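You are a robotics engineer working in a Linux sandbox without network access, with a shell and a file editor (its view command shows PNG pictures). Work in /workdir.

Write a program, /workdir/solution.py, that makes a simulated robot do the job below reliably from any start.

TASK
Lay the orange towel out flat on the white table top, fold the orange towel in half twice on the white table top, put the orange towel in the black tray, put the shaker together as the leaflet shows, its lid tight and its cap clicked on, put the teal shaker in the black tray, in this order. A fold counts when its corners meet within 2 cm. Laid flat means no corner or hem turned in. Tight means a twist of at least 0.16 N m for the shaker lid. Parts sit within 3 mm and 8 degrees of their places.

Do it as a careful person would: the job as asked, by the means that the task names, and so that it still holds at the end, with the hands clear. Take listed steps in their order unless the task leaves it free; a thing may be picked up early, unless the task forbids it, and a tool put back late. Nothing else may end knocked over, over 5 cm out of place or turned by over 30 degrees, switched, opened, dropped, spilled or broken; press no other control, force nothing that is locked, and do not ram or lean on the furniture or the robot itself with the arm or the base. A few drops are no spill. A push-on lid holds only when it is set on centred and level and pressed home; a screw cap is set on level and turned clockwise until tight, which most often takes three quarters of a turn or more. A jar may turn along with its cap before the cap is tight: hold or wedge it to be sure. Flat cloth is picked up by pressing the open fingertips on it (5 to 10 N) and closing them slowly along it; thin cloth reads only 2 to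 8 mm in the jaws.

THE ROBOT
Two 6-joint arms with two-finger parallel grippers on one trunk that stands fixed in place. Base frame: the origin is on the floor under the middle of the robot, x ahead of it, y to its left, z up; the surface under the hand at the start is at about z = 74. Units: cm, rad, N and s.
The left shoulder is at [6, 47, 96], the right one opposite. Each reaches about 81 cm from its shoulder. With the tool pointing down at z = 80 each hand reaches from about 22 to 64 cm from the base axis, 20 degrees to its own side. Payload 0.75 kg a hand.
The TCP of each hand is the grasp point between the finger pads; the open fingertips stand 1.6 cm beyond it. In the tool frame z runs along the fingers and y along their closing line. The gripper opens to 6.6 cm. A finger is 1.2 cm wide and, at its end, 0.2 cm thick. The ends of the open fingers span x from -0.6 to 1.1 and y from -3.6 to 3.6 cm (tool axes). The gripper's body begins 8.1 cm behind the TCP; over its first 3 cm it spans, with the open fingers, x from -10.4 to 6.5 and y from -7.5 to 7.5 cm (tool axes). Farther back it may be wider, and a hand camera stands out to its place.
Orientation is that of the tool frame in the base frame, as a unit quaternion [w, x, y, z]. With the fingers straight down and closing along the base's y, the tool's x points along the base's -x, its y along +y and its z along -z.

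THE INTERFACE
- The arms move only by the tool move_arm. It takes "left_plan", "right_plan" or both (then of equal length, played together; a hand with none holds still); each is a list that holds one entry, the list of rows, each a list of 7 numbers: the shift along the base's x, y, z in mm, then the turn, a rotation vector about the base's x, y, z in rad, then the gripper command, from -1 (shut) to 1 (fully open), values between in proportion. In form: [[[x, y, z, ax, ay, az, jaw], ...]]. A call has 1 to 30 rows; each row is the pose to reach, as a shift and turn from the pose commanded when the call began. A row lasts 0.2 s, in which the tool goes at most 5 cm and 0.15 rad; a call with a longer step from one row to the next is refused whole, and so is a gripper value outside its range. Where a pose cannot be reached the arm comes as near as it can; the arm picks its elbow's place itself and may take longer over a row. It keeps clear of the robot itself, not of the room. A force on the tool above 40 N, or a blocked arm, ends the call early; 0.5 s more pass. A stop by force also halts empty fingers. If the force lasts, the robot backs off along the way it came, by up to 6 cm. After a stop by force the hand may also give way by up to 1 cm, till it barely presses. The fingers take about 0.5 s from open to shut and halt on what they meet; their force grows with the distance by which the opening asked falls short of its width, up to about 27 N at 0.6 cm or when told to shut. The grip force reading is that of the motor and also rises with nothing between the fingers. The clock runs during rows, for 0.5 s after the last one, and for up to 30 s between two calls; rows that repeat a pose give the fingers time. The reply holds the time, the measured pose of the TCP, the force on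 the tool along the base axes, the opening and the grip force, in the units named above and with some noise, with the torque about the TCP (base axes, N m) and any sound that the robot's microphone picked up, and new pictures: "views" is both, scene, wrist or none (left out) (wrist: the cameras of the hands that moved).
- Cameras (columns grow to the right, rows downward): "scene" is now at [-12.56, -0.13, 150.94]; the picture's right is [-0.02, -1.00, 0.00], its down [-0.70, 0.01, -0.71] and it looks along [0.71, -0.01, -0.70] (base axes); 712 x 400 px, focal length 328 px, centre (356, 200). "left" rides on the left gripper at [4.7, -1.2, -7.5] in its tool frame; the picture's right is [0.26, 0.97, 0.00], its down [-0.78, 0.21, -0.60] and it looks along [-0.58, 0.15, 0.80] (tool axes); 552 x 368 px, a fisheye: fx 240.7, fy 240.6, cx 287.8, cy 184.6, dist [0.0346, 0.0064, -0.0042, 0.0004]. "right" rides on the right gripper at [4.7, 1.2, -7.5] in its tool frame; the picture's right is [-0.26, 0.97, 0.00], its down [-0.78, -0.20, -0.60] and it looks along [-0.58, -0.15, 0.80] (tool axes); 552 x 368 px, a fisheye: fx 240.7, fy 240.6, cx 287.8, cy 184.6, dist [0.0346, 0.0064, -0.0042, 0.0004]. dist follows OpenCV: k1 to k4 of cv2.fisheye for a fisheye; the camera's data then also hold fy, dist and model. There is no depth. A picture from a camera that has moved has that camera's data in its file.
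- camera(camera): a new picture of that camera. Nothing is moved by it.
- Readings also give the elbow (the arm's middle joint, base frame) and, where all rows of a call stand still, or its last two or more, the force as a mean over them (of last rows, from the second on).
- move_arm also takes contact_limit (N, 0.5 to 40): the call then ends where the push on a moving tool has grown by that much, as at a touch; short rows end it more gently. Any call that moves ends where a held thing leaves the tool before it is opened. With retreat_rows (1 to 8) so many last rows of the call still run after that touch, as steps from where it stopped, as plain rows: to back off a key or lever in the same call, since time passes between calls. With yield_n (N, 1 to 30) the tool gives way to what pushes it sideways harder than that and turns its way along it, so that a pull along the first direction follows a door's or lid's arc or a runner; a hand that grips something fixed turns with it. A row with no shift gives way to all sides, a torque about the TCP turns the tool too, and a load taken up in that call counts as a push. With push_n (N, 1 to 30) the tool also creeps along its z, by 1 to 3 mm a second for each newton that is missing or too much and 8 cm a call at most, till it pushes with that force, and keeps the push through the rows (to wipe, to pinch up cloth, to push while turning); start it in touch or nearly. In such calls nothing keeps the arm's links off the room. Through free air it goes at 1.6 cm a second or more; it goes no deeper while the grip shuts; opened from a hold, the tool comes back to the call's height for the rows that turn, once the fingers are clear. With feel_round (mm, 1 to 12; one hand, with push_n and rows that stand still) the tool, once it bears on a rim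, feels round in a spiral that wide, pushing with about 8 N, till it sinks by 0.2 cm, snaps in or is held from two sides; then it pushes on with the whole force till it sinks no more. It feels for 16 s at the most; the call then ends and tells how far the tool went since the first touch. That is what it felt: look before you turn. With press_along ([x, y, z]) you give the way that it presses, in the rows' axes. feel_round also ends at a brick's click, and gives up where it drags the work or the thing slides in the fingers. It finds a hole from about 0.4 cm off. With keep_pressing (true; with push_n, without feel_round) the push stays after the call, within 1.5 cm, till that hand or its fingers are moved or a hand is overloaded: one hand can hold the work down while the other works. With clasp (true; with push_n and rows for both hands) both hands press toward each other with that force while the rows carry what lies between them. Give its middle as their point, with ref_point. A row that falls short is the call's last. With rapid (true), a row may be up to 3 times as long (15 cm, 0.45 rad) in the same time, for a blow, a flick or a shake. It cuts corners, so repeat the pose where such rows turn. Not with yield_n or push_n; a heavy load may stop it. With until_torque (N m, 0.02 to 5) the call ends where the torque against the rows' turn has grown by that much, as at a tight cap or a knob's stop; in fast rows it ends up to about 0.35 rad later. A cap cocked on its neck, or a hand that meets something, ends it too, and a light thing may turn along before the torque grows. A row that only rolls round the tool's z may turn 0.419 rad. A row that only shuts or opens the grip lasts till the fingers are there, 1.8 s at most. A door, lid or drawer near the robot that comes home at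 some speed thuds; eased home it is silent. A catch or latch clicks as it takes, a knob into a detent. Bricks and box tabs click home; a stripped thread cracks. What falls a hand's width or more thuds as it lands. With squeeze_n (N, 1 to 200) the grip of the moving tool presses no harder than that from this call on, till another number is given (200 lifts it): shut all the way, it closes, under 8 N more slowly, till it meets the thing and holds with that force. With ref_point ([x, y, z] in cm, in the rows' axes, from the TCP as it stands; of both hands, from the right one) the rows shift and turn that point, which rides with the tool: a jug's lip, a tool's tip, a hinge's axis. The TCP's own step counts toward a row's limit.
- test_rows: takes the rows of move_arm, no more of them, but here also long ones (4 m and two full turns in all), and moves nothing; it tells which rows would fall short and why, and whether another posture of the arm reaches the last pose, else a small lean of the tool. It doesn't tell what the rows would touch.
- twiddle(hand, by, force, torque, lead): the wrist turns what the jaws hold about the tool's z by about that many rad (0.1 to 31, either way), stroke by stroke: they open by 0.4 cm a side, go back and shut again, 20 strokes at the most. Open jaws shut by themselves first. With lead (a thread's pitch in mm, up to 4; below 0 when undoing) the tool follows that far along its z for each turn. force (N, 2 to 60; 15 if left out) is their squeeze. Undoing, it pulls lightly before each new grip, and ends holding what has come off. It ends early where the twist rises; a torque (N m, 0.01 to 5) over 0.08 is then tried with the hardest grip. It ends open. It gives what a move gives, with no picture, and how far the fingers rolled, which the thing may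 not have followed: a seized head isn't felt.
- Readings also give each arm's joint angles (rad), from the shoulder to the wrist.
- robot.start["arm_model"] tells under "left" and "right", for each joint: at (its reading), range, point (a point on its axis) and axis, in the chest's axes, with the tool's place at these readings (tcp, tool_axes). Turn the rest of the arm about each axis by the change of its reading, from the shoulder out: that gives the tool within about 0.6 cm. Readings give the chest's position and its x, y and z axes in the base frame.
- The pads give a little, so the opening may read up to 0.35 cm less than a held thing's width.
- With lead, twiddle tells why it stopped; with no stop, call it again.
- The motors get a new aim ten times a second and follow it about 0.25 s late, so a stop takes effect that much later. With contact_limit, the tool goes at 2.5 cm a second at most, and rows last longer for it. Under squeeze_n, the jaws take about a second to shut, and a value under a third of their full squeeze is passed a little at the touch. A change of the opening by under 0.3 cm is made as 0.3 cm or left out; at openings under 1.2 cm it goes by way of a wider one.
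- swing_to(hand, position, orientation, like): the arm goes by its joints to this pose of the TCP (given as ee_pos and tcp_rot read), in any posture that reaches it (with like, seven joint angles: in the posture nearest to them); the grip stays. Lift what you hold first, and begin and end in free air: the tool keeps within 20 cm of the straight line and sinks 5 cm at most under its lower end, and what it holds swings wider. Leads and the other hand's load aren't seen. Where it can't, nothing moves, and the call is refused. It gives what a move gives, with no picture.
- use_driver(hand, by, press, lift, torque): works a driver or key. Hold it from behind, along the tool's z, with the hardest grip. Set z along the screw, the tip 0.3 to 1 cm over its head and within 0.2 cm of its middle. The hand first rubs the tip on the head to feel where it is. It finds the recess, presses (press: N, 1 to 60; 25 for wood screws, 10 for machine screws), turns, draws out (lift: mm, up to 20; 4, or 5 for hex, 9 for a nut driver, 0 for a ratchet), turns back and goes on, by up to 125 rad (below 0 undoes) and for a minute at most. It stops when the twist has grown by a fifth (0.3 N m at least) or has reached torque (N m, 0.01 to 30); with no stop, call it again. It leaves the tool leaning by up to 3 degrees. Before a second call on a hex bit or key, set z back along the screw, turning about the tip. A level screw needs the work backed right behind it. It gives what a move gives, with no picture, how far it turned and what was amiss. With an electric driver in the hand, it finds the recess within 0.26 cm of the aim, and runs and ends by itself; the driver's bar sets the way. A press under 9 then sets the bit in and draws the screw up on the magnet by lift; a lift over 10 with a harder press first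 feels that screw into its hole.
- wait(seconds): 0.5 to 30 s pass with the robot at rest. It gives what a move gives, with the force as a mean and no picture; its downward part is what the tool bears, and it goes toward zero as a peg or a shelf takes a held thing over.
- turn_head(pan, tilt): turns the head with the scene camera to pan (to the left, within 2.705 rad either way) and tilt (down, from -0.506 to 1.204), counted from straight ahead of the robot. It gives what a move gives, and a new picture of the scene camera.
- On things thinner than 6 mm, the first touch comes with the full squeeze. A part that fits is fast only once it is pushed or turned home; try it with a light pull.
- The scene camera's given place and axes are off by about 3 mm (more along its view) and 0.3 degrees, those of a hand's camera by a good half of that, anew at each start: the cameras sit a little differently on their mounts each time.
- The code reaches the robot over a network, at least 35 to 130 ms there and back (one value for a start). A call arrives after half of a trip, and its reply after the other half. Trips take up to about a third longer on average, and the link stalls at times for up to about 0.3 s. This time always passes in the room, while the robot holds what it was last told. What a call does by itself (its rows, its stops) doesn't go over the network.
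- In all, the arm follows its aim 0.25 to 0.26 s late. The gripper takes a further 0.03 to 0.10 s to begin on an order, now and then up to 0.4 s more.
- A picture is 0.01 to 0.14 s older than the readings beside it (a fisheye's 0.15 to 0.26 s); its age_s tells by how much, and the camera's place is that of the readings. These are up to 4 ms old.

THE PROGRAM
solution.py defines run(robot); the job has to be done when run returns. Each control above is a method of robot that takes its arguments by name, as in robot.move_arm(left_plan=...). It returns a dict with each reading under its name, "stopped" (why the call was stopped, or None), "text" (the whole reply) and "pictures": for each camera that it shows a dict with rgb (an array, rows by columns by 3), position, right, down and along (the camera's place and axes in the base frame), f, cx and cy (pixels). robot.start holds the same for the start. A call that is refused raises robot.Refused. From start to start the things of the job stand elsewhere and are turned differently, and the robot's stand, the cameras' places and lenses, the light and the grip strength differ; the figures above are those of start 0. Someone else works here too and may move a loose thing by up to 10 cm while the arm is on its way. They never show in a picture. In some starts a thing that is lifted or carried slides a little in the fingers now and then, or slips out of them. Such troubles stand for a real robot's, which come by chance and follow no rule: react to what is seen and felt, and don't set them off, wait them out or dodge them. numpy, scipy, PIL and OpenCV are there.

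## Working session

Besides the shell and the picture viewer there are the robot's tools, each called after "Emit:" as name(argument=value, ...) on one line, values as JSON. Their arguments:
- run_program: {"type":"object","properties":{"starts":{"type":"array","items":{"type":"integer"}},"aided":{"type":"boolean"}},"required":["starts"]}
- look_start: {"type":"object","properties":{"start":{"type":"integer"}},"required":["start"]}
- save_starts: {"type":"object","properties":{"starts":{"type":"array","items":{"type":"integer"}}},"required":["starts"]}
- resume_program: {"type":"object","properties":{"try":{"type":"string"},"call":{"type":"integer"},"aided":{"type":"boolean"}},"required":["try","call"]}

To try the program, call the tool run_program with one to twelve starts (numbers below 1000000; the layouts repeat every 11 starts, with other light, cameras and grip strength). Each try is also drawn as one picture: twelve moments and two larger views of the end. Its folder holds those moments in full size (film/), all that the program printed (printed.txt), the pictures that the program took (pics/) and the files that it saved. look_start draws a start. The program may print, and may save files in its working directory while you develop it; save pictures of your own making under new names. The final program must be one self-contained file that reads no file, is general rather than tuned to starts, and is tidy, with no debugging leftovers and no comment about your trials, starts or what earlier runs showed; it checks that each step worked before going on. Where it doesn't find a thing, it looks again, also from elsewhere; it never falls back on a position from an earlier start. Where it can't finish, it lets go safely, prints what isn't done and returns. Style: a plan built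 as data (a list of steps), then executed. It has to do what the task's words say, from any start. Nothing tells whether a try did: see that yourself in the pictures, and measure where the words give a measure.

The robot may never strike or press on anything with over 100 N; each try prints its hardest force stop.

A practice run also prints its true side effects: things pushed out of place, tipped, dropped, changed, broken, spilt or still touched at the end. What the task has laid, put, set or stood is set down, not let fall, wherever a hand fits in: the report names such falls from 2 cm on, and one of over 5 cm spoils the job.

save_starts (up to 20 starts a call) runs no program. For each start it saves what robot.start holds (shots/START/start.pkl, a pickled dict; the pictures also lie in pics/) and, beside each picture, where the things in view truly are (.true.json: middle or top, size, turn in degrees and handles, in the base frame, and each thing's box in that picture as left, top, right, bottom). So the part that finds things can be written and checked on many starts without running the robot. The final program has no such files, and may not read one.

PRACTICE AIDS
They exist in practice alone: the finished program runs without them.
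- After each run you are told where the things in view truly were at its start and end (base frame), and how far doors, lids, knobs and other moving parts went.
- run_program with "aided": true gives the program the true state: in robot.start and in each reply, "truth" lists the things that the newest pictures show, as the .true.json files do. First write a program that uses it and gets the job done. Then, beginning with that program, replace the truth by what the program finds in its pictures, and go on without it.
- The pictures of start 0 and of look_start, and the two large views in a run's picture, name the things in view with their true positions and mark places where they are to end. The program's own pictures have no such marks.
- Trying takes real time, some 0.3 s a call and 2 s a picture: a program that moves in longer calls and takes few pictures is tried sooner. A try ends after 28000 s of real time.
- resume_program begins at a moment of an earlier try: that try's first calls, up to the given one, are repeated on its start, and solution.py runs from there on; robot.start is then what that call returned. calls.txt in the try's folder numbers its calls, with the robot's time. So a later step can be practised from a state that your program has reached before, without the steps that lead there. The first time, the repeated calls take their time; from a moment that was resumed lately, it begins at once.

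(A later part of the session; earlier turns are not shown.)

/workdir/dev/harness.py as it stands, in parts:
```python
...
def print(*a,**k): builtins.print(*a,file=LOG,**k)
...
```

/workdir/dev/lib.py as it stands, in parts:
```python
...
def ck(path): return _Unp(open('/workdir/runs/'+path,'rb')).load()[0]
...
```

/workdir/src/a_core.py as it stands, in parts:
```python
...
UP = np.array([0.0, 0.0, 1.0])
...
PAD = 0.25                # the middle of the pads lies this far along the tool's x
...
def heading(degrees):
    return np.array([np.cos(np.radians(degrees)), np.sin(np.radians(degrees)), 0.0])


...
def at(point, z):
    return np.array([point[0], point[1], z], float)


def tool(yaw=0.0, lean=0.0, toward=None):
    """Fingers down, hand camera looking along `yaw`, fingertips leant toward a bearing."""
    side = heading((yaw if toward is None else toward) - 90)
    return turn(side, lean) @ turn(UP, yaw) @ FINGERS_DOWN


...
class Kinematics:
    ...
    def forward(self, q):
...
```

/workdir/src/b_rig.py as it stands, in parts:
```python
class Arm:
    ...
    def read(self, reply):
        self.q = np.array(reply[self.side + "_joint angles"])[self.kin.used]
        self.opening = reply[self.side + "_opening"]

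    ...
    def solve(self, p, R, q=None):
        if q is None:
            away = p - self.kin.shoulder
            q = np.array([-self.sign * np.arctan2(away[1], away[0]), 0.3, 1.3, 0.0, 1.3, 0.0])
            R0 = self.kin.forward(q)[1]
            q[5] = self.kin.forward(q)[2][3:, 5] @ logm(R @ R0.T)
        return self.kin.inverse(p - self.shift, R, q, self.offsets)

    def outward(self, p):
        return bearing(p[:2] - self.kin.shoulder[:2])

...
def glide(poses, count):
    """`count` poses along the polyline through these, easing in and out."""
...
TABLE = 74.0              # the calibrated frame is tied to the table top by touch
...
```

```bash
cd /workdir && cat src/h_shaker.py; sed -n 110,231p src/c_see.py
```

```text
# ---------------------------------------------------------------- building the shaker

# part: how high its foot is over the table where it meets the bottle, and where it sits
SEATS = {BALL: (15.0, 14.3), RING: (15.0, 12.75), STRAINER: (15.0, 14.2), LID: (15.1, 14.35), CAP: (18.35, 17.25)}
HOPS = [(0.0, 0)] * 2 + [(0.15, way) for way in (0, 180, 90, 270)] + [(0.3, way) for way in (45, 225, 135, 315)]
THREAD = (0.7, 9.4)       # the lid goes down by so many cm, in so many rad
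TIGHT = 0.175             # N m
WAIST, CHEST = 7.0, 10.0  # how high the bottle is held while it is built, and while it is carried


def site(bench):
    """Where the shaker is built: the left hand reaches it from above, the right one from the side."""
    return zone_point(bench, 7.0, 8.0, 0.0)


def print_bearing(view, foot):
    """The bearing at which the bottle's column of figures stands."""
    bearings, heights = bearing(view.p - foot) + np.arange(-66, 67), np.arange(2.05, 12.5, 0.1)
    wall = foot + BOTTLE.radius * np.array([heading(b) for b in bearings]) + heights[:, None, None] * UP
    red = view.sample(view.rgb[..., 0].astype(np.float32), view.project(wall))
    figures = np.cos(2 * np.pi * (heights - 3.1) / 2.09) @ (red - ndimage.gaussian_filter1d(red, 10, axis=0))
    return float(bearings[np.argmax(ndimage.gaussian_filter1d(figures, 13, mode="constant"))])


def stand_bottle(job):
    """Stand the bottle at the site, its figures turned to where the right hand will come from."""
    bench, spot = job.bench, site(job.bench)
    make_room(job, PARTS[1:])
    for _ in range(3):
        bench.park()
        scene, wanted = job.rig.scene(), 0.0
        if BOTTLE in bench.places and bench.spot_again(BOTTLE, scene) is not None:
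            wanted = wrap(job.rig.right.outward(spot) + 170 - print_bearing(scene, bench.places[BOTTLE]))
            if at_site(job) and abs(wanted) < 35:
                return
        pick(job, BOTTLE)
        R = turned_for(job, spot, wanted)
        if R is None:
            raise Trouble("the bottle cannot be stood where the shaker is to be built")
        put_down(job, spot, R)


def at_site(job):
    return BOTTLE in job.bench.places and norm(job.bench.places[BOTTLE] - site(job.bench)) < 3


def side_pose(arm, foot, height, back=0.0):
    """The hand lying nearly level, round the bottle's body or so far short of it."""
    outward = arm.outward(foot)
    R = tool(outward, 80 - 1.7 * np.clip(height - WAIST, 0, 3))
    return foot + height * UP - PAD * R[:, 0] - back * heading(outward), R


def hold_bottle(job):
    """Take the standing bottle from the side with the right hand, and press it onto the table."""
    rig, bench, arm = job.rig, job.bench, job.rig.right
    for _ in range(4):
        find_bottle(job)
        foot = bench.places[BOTTLE]
        if arm.q[4] > 0:
            bench.go(arm, side_pose(arm, foot, 23, 11)[0], tool(arm.outward(foot), 35), opening=FULL_OPENING)
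            rig.swing(arm, *side_pose(arm, foot, 23, 11))
        for back in (8, 8, 4):
            rig.settle(arm, *side_pose(arm, foot, WAIST, back), within=0.15)
            view = rig.look(arm)
            before, foot = foot, bench.spot_again(BOTTLE, view)
            print('   right sees', foot, foot is not None and BOTTLE.match(view, foot))
            if foot is None or back == 4 and norm(foot - before) > 1.0:
                break
            if back == 8:
                job.eye = print_bearing(view, foot) + 78.5
        else:
            rig.settle(arm, *side_pose(arm, foot, WAIST), within=0.15, speed=4)
            if clasp_bottle(job):
                rig.steer(arm, arm.bearing_down(6.0), 4)
                return
        release_bottle(job)
        bench.park(arm)
    raise Trouble("the right hand does not get hold of the bottle")


def find_bottle(job):
    bench = job.bench
    if BOTTLE not in bench.places or LID not in job.fitted and bench.spot_again(BOTTLE, job.rig.scene()) is None:
        if not bench.find_parts(bench.look_around(), [BOTTLE]):
            raise Trouble("the bottle is not to be found")


def clasp_bottle(job):
    job.rig.grip([job.rig.right], 0.0, rows=5, squeeze_n=200)
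    return has_bottle(job)


def has_bottle(job):
    return job.rig.right.holding and abs(job.rig.right.opening - 2 * BOTTLE.radius) < 0.4


def open_round_bottle(job):
    rig, arm = job.rig, job.rig.right
    rig.steer(arm, arm.bearing_down(0.0), 3)
    rig.grip([arm], FULL_OPENING, rows=6)


def release_bottle(job):
    arm = job.rig.right
    open_round_bottle(job)
    job.rig.move(arm, arm.p - 7 * heading(arm.outward(arm.p)), speed=5)


def bottle_foot(job):
    """The table point under the mouth of the held bottle."""
    return at(job.rig.right.p + job.rig.right.R @ job.mouth, TABLE)


def seat_of(job, part):
    """How high the part's foot is once it is on."""
    sunk = THREAD[0] * min(job.screwed / THREAD[1], 1.0) if part is LID else 0.0
    return 0.0 if part is BOTTLE else SEATS[part][1] - sunk


def look_from_above(job, height=BOTTLE.height):
    """The left hand's view of the bottle's top, from where it brings the parts."""
    arm, foot = job.rig.left, job.bench.places[BOTTLE]
    R = tool(arm.outward(foot))
    job.bench.go(arm, foot + (height + 2.5) * UP - R @ TIPS, R, opening=FULL_OPENING)
    return job.rig.look(arm)


def look_inside(job):
    """How bright the bottle's floor is, seen straight down its mouth, against the table."""
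    arm, foot = job.rig.left, bottle_foot(job)
    R = tool(arm.outward(foot) + 80)
    job.bench.go(arm, foot + 27.5 * UP - R @ (arm.camera_p - [0.8, 0, 0]), R)
    view = job.rig.look(arm)
    green = view.rgb[..., 1].astype(np.float32)
    floor = foot + 2 * UP + np.linspace(0.3, 1.8, 8)[:, None, None] * Part.CIRCLE
    return float(view.sample(green, view.project(floor)).mean() / np.median(green[labelled(view) == WHITE]))


def steady_bottle(job):
    """Have the right hand hold the bottle, and the left hand's camera find its top."""
    bench, right = job.bench, job.rig.right
    if not has_bottle(job):
        make_room(job, [part for part in job.loose() if part is not BOTTLE])
        bench.park()
        hold_bottle(job)
    elif job.fitted[-1:] == [STRAINER]:       # it hides the mouth, and lies in it with some play
        return
    top = next(part for part in (LID, STRAINER, BOTTLE) if part in job.fitted + [BOTTLE])
    foot = seat_of(job, top)
    view = look_from_above(job, foot + top.height)
    seen = top.fit(view, bench.places[BOTTLE] + foot * UP, reach=0.8, fine=0.01)[0]
    print('   top', top.name, seen, top.match(view, seen))
    if top.match(view, seen)[0] < 0.6:
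        raise Trouble("the bottle's top is not to be made out")
    bench.places[BOTTLE] = at(seen, TABLE)
    job.mouth = right.R.T @ (at(seen, TABLE + BOTTLE.height) - right.p)


def sight_held(job, adopt=True):
    """Find how the part sits between the fingers: the view, its foot, and by how much it has tipped."""
    arm, (part, foot, axes) = job.rig.left, job.held
    view, (p, R) = job.rig.look(arm), arm.pose()
    shifts = np.c_[R.T, np.zeros((3, 3))]
    tipping = np.r_[-np.cross(0.3 * R[:, 1], part.tips * UP), 0.3 * R[:, 1]]
    plain = part.fit(view, p + R @ foot, R @ axes, shifts[:2], reach=0.7, fine=0.01)
    slid = part.fit(view, *plain, np.vstack([shifts, tipping]), reach=1.0, fine=0.01)
    tipped = np.degrees(norm(logm(slid[1] @ plain[1].T)))
    print('   in hand', part.name, foot, R.T @ (plain[0] - p), R.T @ (slid[0] - p), 'tipped %.1f' % tipped,
          np.array([part.match(view, *plain), part.match(view, *slid)]).ravel())
    best = slid if part.match(view, *slid)[0] > part.match(view, *plain)[0] + 0.04 else plain
    if adopt:
        if part.match(view, *best)[0] < (0.4 if part is BALL else 0.55):
            raise Trouble(f"the {part.name} does not sit well in the fingers")
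        job.held = (part, R.T @ (best[0] - p), R.T @ best[1])
    return view, best[0], tipped


def level(job, R):
    """This tool, tipped so that the held part stands upright."""
    return expm(np.cross(R @ job.held[2][:, 2], UP)) @ R


def bring(job, part):
    """Fetch a part and hold it up beside the bottle's mouth; give the tool's axes for putting it on."""
    rig, bench, arm = job.rig, job.bench, job.rig.left
    pick(job, part)
    outward = arm.outward(bottle_foot(job))
    beside = bottle_foot(job) + 12.5 * heading(outward + 90)
    R = turn(UP, outward - bearing(-arm.R[:, 0])) @ arm.R
    carry(job, beside + 1.5 * UP - R @ job.held[1], R)
    view, foot, _ = sight_held(job)
    if part is RING:
        swing = wrap(job.eye - ring_eye(view, foot))
        R = turn(UP, np.clip(swing, -165, 165)) @ R
    carry(job, beside + (SEATS[part][0] + 2.5) * UP - R @ job.held[1], R)
    sight_held(job)
    return R


def set_on(job, R):
    """Lower the held part onto its seat, trying again a hair to each side if it stops short."""
    rig, arm, part = job.rig, job.rig.left, job.held[0]
    entry, seat = SEATS[part]

    def pose(height):
        axes = level(job, R)
        return bottle_foot(job) + height * UP + hop - axes @ job.held[1], axes

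    def lower(heights, lag):
        for height in heights:
            rig.creep(arm, *pose(height))
            if not holds(arm, part):
                raise Trouble(f"the {part.name} slipped from the fingers")
            print('     miss %.2f' % height, arm.p - pose(height)[0])
            if arm.p[2] > pose(height)[0][2] + lag:
                return False
        return True

    for distance, way in HOPS:
        hop = distance * heading(way)
        for _ in range(3):
            rig.move(arm, *pose(entry + 2.6), speed=6)
            lower(entry + np.array([2.0, 1.5, 1.0, 0.55]), 1.0)
            if norm((arm.p - pose(entry)[0])[:2]) < 0.1:
                break
        entered = lower(entry + np.array([0.15, -0.25, -0.6]), 0.4)
        T(job, 'entry', part.name)
        if entered and part is RING:
            entered = sight_held(job, adopt=False)[2] < 7.0
        if entered:
            lower(np.linspace(entry - 0.6, seat - (0.0 if part is BALL else 0.35), 2 + int(2 * (entry - seat)))[1:], 0.55)
            T(job, 'seat', part.name); print('     short', arm.p[2] - pose(seat)[0][2])
            if arm.p[2] < pose(seat)[0][2] + 0.4:
                return
        rig.move(arm, at(arm.p, pose(entry + 2.6)[0][2]), speed=3)
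        sight_held(job)
    raise Trouble(f"the {part.name} does not go on")


def leave(job):
    """Let go of the part that sits on the bottle."""
    rig, arm, part = job.rig, job.rig.left, job.held[0]
    if part is not BALL:
        rig.steer(arm, arm.bearing_down(2.0), 3)
    rig.grip([arm], gape(part), rows=4)
    job.held = None
    rig.move(arm, at(arm.p, TABLE + SEATS[part][0] + part.height + TIP + 1.0), speed=4)


def roll(job, angle, speed=0.12, **options):
    """Turn only the left wrist, to this angle; less is clockwise."""
    arm = job.rig.left
    return job.rig.steer(arm, np.r_[arm.aim[:5], angle], 1 + int(abs(angle - arm.aim[5]) / speed), **options)


def stroke(job):
    """Turn the gripped lid on; tell the twist that it ends with, over that of its free run."""
    rig, arm = job.rig, job.rig.left
    free = [0.11]
    while arm.q[5] > -2.3:
        before = arm.q[5]
        ran = roll(job, max(before - 0.6, -2.6), 0.05, until_torque=0.25)
        job.screwed += before - arm.q[5]
        twists = [rig.reply["left_moment"][2]]
        if ran and twists[0] < np.mean(free) + 0.1:
            free.append(twists[0])
            continue
        for _ in range(5):
            roll(job, arm.aim[5] - 0.04, 0.02)
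            twists.append(rig.reply["left_moment"][2])
        print('     twists', twists, 'free %.3f' % np.mean(free), 'screwed %.2f' % job.screwed)
        if np.mean(twists[2:]) - np.mean(free) > TIGHT:
            return np.mean(twists[2:]) - np.mean(free)
    return 0.0


def screw_lid(job):
    """Turn the lid clockwise by its spout, stroke by stroke, until it resists."""
    rig, arm = job.rig, job.rig.left
    steady_bottle(job)
    for _ in range(5):
        roll(job, 2.6)
        R = tool(bearing(-arm.R[:, 0]))
        p = grip_pose(LID, bottle_foot(job) + seat_of(job, LID) * UP, R)
        rig.move(arm, p + 1.8 * UP, R, opening=gape(LID))
        if rig.sink(arm, p, R) and rig.grip([arm], 0.0, rows=4) and holds(arm, LID):
            rig.steer(arm, arm.bearing_down(7.0), 3)
            before, job.twist = job.screwed, stroke(job)
            T(job, 'stroke', 'lid', 'ring')
            if job.twist and job.screwed < 0.6 * THREAD[1]:       # it binds too early: it is cocked
                roll(job, 2.6, 0.05)
                job.screwed, job.twist = before, 0.0
        rig.grip([arm], gape(LID), rows=3)
        rig.move(arm, p + 2.5 * UP, R=tool(bearing(-arm.R[:, 0])), speed=5)
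        if job.twist:
            break
    roll(job, 0.0)


def lid_is_tight(job):
    return job.twist > TIGHT and sits(job, LID)


def press_cap(job):
    rig, arm = job.rig, job.rig.left
    for force in (10, 15, 20, 25, 30):
        if "snap" not in rig.heard:
            rig.steer(arm, arm.bearing_down(force), 5); T(job, 'press%d' % force, 'cap')
    if "snap" not in rig.heard:
        raise Trouble("the cap does not click")


def fit(job, part):
    """Put the next part on the bottle."""
    steady_bottle(job)
    if part is BALL and job.empty is None:
        job.empty = look_inside(job)
    R = bring(job, part)
    job.rig.heard = ""
    set_on(job, R)
    if part is CAP:
        press_cap(job)
    leave(job)


def sits(job, part):
    """Whether the left hand's camera shows the part in its place."""
    if part is BALL:
        full = look_inside(job); print('   floor %.3f %.3f' % (job.empty, full))
        there = full > job.empty + 0.01
    else:
        seat = bottle_foot(job) + seat_of(job, part) * UP
        view = look_from_above(job, max(BOTTLE.height, seat_of(job, part) + part.height))
        seen = part.fit(view, seat, reach=0.6)[0]
        print('   sits', part.name, seen - seat, np.r_[part.match(view, seat), part.match(view, seen)])
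        there = norm(seen - seat) < 0.45 and part.match(view, seen)[0] > 0.5
    if there and part not in job.fitted:
        job.fitted.append(part)
    return there


def tray_spot(job):
    """The spot in the far half of the tray that lies clearest of its rim and of the towel."""
    bench, scene = job.bench, job.rig.scene()
    bench.follow_tray(scene)
    grid = Grid.around(bench.tray[0], 22, 0.25)
    towel = grid.seen(scene, labelled(scene) == ORANGE, TABLE + 2.5) > 0.5
    towel = cv2.morphologyEx(towel.astype(np.uint8), cv2.MORPH_OPEN, disc(2))
    room = np.minimum(ndimage.distance_transform_edt(1 - towel) * grid.step, -bench.off_tray(grid.points) - 1.0)
    own = (grid.points - bench.tray[0]) @ turn(UP, bench.tray[1])
    score = np.where(own[..., 0] > 6, np.minimum(room, 5.5) + 0.02 * own[..., 0] - 0.01 * abs(own[..., 1]), -9)
    best = np.unravel_index(np.argmax(score), room.shape)
    print('   tray', bench.tray, 'spot', grid.points[best], room[best])
    return grid.points[best] + TRAY_FLOOR * UP


def stow_shaker(job):
    """Carry the shaker by its body to the free end of the tray."""
    rig, bench, arm = job.rig, job.bench, job.rig.right

    def carry_along(points):
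        going = rig.follow({arm: [side_pose(arm, point, grasp) for point in points]}, speed=7)
        bench.places[BOTTLE] = at(arm.p + PAD * arm.R[:, 0], TABLE)
        if not going or not has_bottle(job):
            raise Trouble("the shaker slipped from the fingers")

    bench.park()
    if not has_bottle(job):
        hold_bottle(job)
    start = at(arm.p + PAD * arm.R[:, 0], TABLE)
    open_round_bottle(job)
    rig.settle(arm, *side_pose(arm, start, CHEST), speed=3, within=0.15)
    if not clasp_bottle(job):
        raise Trouble("the right hand lost the shaker")
    T(job, 'regrip', 'ring')
    grasp, spot = arm.p[2] - TABLE, tray_spot(job)
    way = np.linspace(start, at(spot, TABLE), 13)
    carry_along(way + np.where(bench.off_tray(way) > 10, 1.5, 5.0)[:, None] * UP)
    T(job, 'over', 'ring')
    middle = bench.tray[0]
    again = tray_spot(job)
    if norm(bench.tray[0] - middle) > 2.5:
        spot = again
        carry_along([at(spot, TABLE + 5.0)])
    carry_along([spot + 1.0 * UP])
    rig.move(arm, *side_pose(arm, spot - 0.7 * UP, grasp), speed=2, free=False)
    T(job, 'down', 'ring')
    release_bottle(job)


def shaker_in_tray(job):
    view, foot = job.rig.look(job.rig.right), job.bench.places[BOTTLE] + TRAY_FLOOR * UP
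    foot = BOTTLE.fit(view, foot)[0]
    print('   stands', foot, BOTTLE.match(view, foot))
    job.bench.park()
    job.bench.find_tray(job.rig.scene())
    return min(BOTTLE.match(view, foot)) > 0.5 and job.bench.off_tray(foot) < -BOTTLE.radius


def drop_shaker(job):
    """Stand the shaker down if the right hand still holds it, and take that hand away."""
    arm = job.rig.right
    if has_bottle(job):
        foot = at(arm.p + PAD * arm.R[:, 0], TABLE)
        job.rig.move(arm, *side_pose(arm, foot, min(arm.p[2] - TABLE, CHEST - 0.7)), speed=2, free=False)
    release_bottle(job)
        corner, size, evidence = crop
        zoom = int(np.clip(260 // size.max(), 2, 6))
        evidence = cv2.resize(evidence, None, fx=zoom, fy=zoom)

        def pose(x):
            twist = x @ free
            return foot + twist[:3], expm(twist[3:]) @ axes

        def cover(x):
            return cv2.sumElems(evidence * self.mask(view, *pose(x), corner, size, zoom))[0]

        x, step = np.zeros(len(free)), reach / 2
        best = cover(x)
        ways = [s * w for w in np.eye(len(free)) for s in (1, -1)]
        while step > fine:
            trials = [x + step * way for way in ways if abs(x + step * way).max() <= reach]
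            covers = [cover(trial) for trial in trials]
            if max(covers) > best:
                x, best = trials[int(np.argmax(covers))], max(covers)
            else:
                step /= 2
        return pose(x)

    def match(self, view, foot, axes=np.eye(3)):
        """How well the part explains the picture there (1 at best), and how much of it is in sight."""
        crop = self.crop(view, foot, axes, 1.2)
        if crop is None:
            return 0.0, 0.0
        corner, size, evidence = crop
        evidence = cv2.resize(evidence, None, fx=2, fy=2, interpolation=cv2.INTER_NEAREST)
        inside = self.mask(view, foot, axes, corner, size, 2) > 0
        around = (self.mask(view, foot, axes, corner, size, 2, grow=0.9) > 0) & ~inside
        hits, misses = (evidence[inside] > 0).sum(), (evidence[inside] < 0).sum()
        whole = cv2.contourArea(cv2.convexHull(
            self.outlines(view, foot, axes, self.profile).reshape(-1, 2).astype(np.float32)))
        shown = cv2.contourArea(cv2.convexHull(np.argwhere(inside))) / 4 / whole if inside.any() else 0.0
        return (hits / max(hits + misses + (evidence[around] > 0).sum(), 1),
                min(shown, 1.0) * (hits + misses) / max(inside.sum(), 1))

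    def likely(self, views, grid, allowed):
        """A few places on the table where the views show a patch of the part's colour and size."""
        radius, level = self.profile[np.argmax(self.profile[:, 0] + 0.1 * self.profile[:, 1])]
        level = min(level, self.height - 0.4)
        span = np.arange(-int((radius + 2) / grid.step), int((radius + 2) / grid.step) + 1) * grid.step
        r = np.hypot(span[:, None], span)
        inside = (r < radius + 0.05) & (r > self.hole - 0.15)
        around = (r < self.hole - 0.9) | (r > radius + 0.9) & (r < radius + 2)
        kernel = inside / inside.sum() - 0.8 * around / around.sum()
        score = sum(cv2.filter2D(grid.seen(view, np.maximum(self.evidence(view), 0), TABLE + level), -1, kernel)
                    for view in views) * allowed
        peaks = np.argwhere((score == ndimage.maximum_filter(score, int(3 / grid.step))) & (score > 0.12))
        return [grid.points[i, j] for i, j in sorted(peaks, key=lambda k: -score[tuple(k)])[:4]]

    def clearness(self, view, foot):
        match, sight = self.match(view, foot)
        return match * sight ** 2 / norm(view.p - foot)

    def find(self, views, grid, allowed):
        """Where the part stands on the table, or None."""
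        found = []
        for foot in self.likely(views, grid, allowed):
            best = max(views, key=lambda view: self.clearness(view, foot))
            foot = self.fit(best, foot, reach=2.0 if self.height > 5 else 1.0)[0]
            matches, sights = np.array([self.match(view, foot) for view in views]).T
            weights = sights ** 2 / np.array([norm(view.p - foot) for view in views])
            if sights.max() > 0.55:
                found.append((matches @ weights / weights.sum(), foot))
        score, foot = max(found, key=lambda f: f[0], default=(0.0, None))
        self.score = score
        return foot if score > 0.44 else None


class Grid:
    """Cells on the table top, rows along x and columns along y."""

    def __init__(self, xs, ys, step):
        self.step = step
        self.points = np.stack(np.meshgrid(np.arange(*xs, step), np.arange(*ys, step), TABLE, indexing="ij"),
                               -1)[:, :, 0]

    @classmethod
    def around(cls, point, reach, step=0.2):
        return cls((point[0] - reach, point[0] + reach), (point[1] - reach, point[1] + reach), step)

    def seen(self, view, image, z=TABLE):
        return view.sample(image.astype(np.float32), view.project(self.points + (z - TABLE) * UP))

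    def place(self, cells):
        """The table points of (column, row) pairs, as OpenCV lists them."""
        cells = np.asarray(cells, float)
        return self.points[0, 0] + self.step * np.stack([cells[..., 1], cells[..., 0], 0 * cells[..., 0]], -1)

    def value(self, image, points):
        cells = np.round((np.asarray(points)[..., :2] - self.points[0, 0, :2]) / self.step).astype(int)
        cells = np.clip(cells, 0, np.array(image.shape) - 1)
        return image[cells[..., 0], cells[..., 1]]


def ring_eye(view, foot):
    """The bearing of the ring's eye from its middle."""
    yellow = (labelled(view) == YELLOW).astype(np.float32)
    bearings = np.arange(-180, 180, 1.5)
    eyes = foot + 0.4 * UP + np.array([4.1 * heading(b) + 1.05 * Part.CIRCLE for b in bearings])
    cover = view.sample(yellow, view.project(eyes)).mean(1)
    return float(bearings[np.argmax(ndimage.gaussian_filter1d(cover, 2.0, mode="wrap"))])


def largest(mask):
    count, parts, stats, _ = cv2.connectedComponentsWithStats(mask.astype(np.uint8), connectivity=4)
    return parts == 1 + np.argmax(stats[1:, cv2.CC_STAT_AREA]) if count > 1 else mask > 1


BOTTLE = Part("bottle", TEAL, [(2.6, 0), (2.85, 0.4), (2.85, 6), (2.85, 12.6), (2.56, 12.7), (2.56, 15)],
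              width=5.04, tips=13.1)
BALL = Part("ball", WIRE, [(0.8, 0), (1.6, 0.8), (1.9, 1.8), (1.6, 2.8), (0.8, 3.6)], width=3.7, tips=1.1)
RING = Part("ring", YELLOW, [(2.95, 0), (2.95, 0.8)], width=5.9, tips=0.12, hole=2.68)
STRAINER = Part("strainer", YELLOW, [(2.1, 0), (2.1, 0.8), (2.55, 0.8), (2.55, 1.0), (0.55, 1.0), (0.55, 2.2)],
                width=1.1, tips=1.1)
LID = Part("lid", BLACK, [(2.96, 0), (2.92, 2.0), (2.5, 2.8), (1.8, 3.35), (1.05, 3.65), (1.05, 4.7)],
           width=2.1, tips=3.75)
CAP = Part("cap", YELLOW, [(1.42, 0), (1.42, 1.6)], width=2.85, tips=0.45)
PARTS = (BOTTLE, BALL, RING, STRAINER, LID, CAP)
```

```bash
cd /workdir && cat > tmp/k1.py <<'E'
exec(open('/workdir/dev/lib.py').read())
job=ck('050_start22/ck_make_room.pkl'); arm=job.rig.right; print(arm.kin.low,arm.kin.high,arm.kin.shoulder)
def pose(foot,b,h=10.4,lean=75,back=0):
    R=tool(b,lean); return foot+h*UP-PAD*R[:,0]-back*heading(b),R
s=at((36.5,-17),TABLE); q0=arm.solve(*pose(s,arm.outward(s)),np.array([0.7,0.5,1.5,0,-0.8,0.])); print(q0)
for x in (33,36,40,46):
  for y in (-35,-42,-49):
    f=at((x,y),TABLE); row=''
    for b in (-60,-40,-20,0,20,40,60):
        q=q0
        for p,R in glide([pose(s,arm.outward(s),15),pose(f,b,15),pose(f,b),pose(f,b,back=6)],30):
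            q=None if q is None else arm.solve(p,R,q)
        if q is None: row+='   --  '; continue
        rp,rR,_=arm.kin.forward(q); row+=' %4.1f/%.1f'%((rp-8.4*rR[:,2])[0],q[4])
    print(x,y,row)
E
python3 tmp/k1.py; grep -h "body" runs/0[3-5]*/log.txt | cut -c1-150 | sed 's/\[[0-9]*\]//' | sort | uniq -c | sort -rn | head -5
```

```text
[-3.03 -1.8   0.48 -3.03 -1.81 -3.03] [3.03 1.2  3.09 3.03 2.18 3.03] [  6.   -47.01  96.  ]
[ 0.8   0.5   2.51 -0.04 -1.19  0.04]
33 -35  25.7/-1.6 22.0/-1.4 19.5/-1.3 18.6/-1.4   --   22.0/-1.5 25.6/-1.3
33 -42  25.9/-1.5 22.1/-1.4 19.6/-1.3 18.7/-1.6 19.7/-1.7 22.0/-1.3 25.7/-1.3
33 -49  26.1/-1.4 22.3/-1.3 19.7/-1.4   --   19.8/-1.3 22.1/-1.3 25.8/-1.4
36 -35  28.7/-1.6 25.0/-1.4 22.5/-1.3 21.6/-1.4   --   24.9/-1.5 28.6/-1.3
36 -42  28.9/-1.5 25.1/-1.3 22.7/-1.3 21.7/-1.8 22.7/-1.7 25.0/-1.3 28.7/-1.4
36 -49  29.1/-1.4 25.3/-1.3 22.8/-1.5   --   22.8/-1.4 25.1/-1.3 28.8/-1.4
40 -35  32.7/-1.6 29.0/-1.4 26.5/-1.3 25.6/-1.4 26.5/-1.7 28.9/-1.4 32.6/-1.3
40 -42  32.9/-1.5 29.2/-1.3 26.7/-1.3 25.8/-1.7 26.7/-1.6 29.0/-1.3 32.7/-1.4
40 -49  33.1/-1.4 29.3/-1.3 26.8/-1.5 26.0/-1.8 26.8/-1.4 29.1/-1.3 32.8/-1.4
46 -35  38.7/-1.6 35.0/-1.4 32.5/-1.3 31.7/-1.3 32.5/-1.4 34.9/-1.3 38.6/-1.3
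46 -42  38.9/-1.5 35.2/-1.3 32.7/-1.3 31.8/-1.4 32.6/-1.4 35.0/-1.3 38.7/-1.3
46 -49  39.0/-1.4 35.3/-1.3 32.9/-1.4 32.0/-1.5 32.8/-1.3 35.1/-1.3 38.8/-1.4
      3     move_arm: left hand out of reach, approached as far as the arm can: row 1 (row 1: the arm would meet the robot's body; short by 0.8 cm and 0.
      2     move_arm: right hand out of reach, approached as far as the arm can: row 4 (row 4: the arm would meet the robot's body; short by 0.4 cm and 0
      2     move_arm: left hand out of reach, approached as far as the arm can: row 4 (row 4: the arm would meet the robot's body; short by 0.7 cm and 0.
      2     move_arm: left hand out of reach, approached as far as the arm can: row 4 (row 4: the arm would meet the robot's body; short by 0.4 cm and 0.
      2     move_arm: left hand out of reach, approached as far as the arm can: row 3 (row 3: the arm would meet the robot's body; short by 0.7 cm and 0.
```

```bash
cd /workdir && L=""; for k in 24 27 30 33; do f=$(ls runs/050_start$k/v/*stow_towel_scene*png | tail -1); L="$L $f:420,150,600,290"; done; for k in 24 27 30 33; do L="$L $(ls runs/050_start$k/v/*close_f3*png):96,0,456,280"; done; python3 - $L <<'E'
import sys,cv2,numpy as np
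ims=[]
for a in sys.argv[1:]:
    f,b=a.split(':'); x0,y0,x1,y1=map(int,b.split(',')); ims.append(cv2.resize(cv2.imread(f)[y0:y1,x0:x1],(360,280),interpolation=cv2.INTER_CUBIC))
cv2.imwrite('/tmp/a.png',np.vstack([np.hstack(ims[:4]),np.hstack(ims[4:])]))
E
```

```text
(no output)
```

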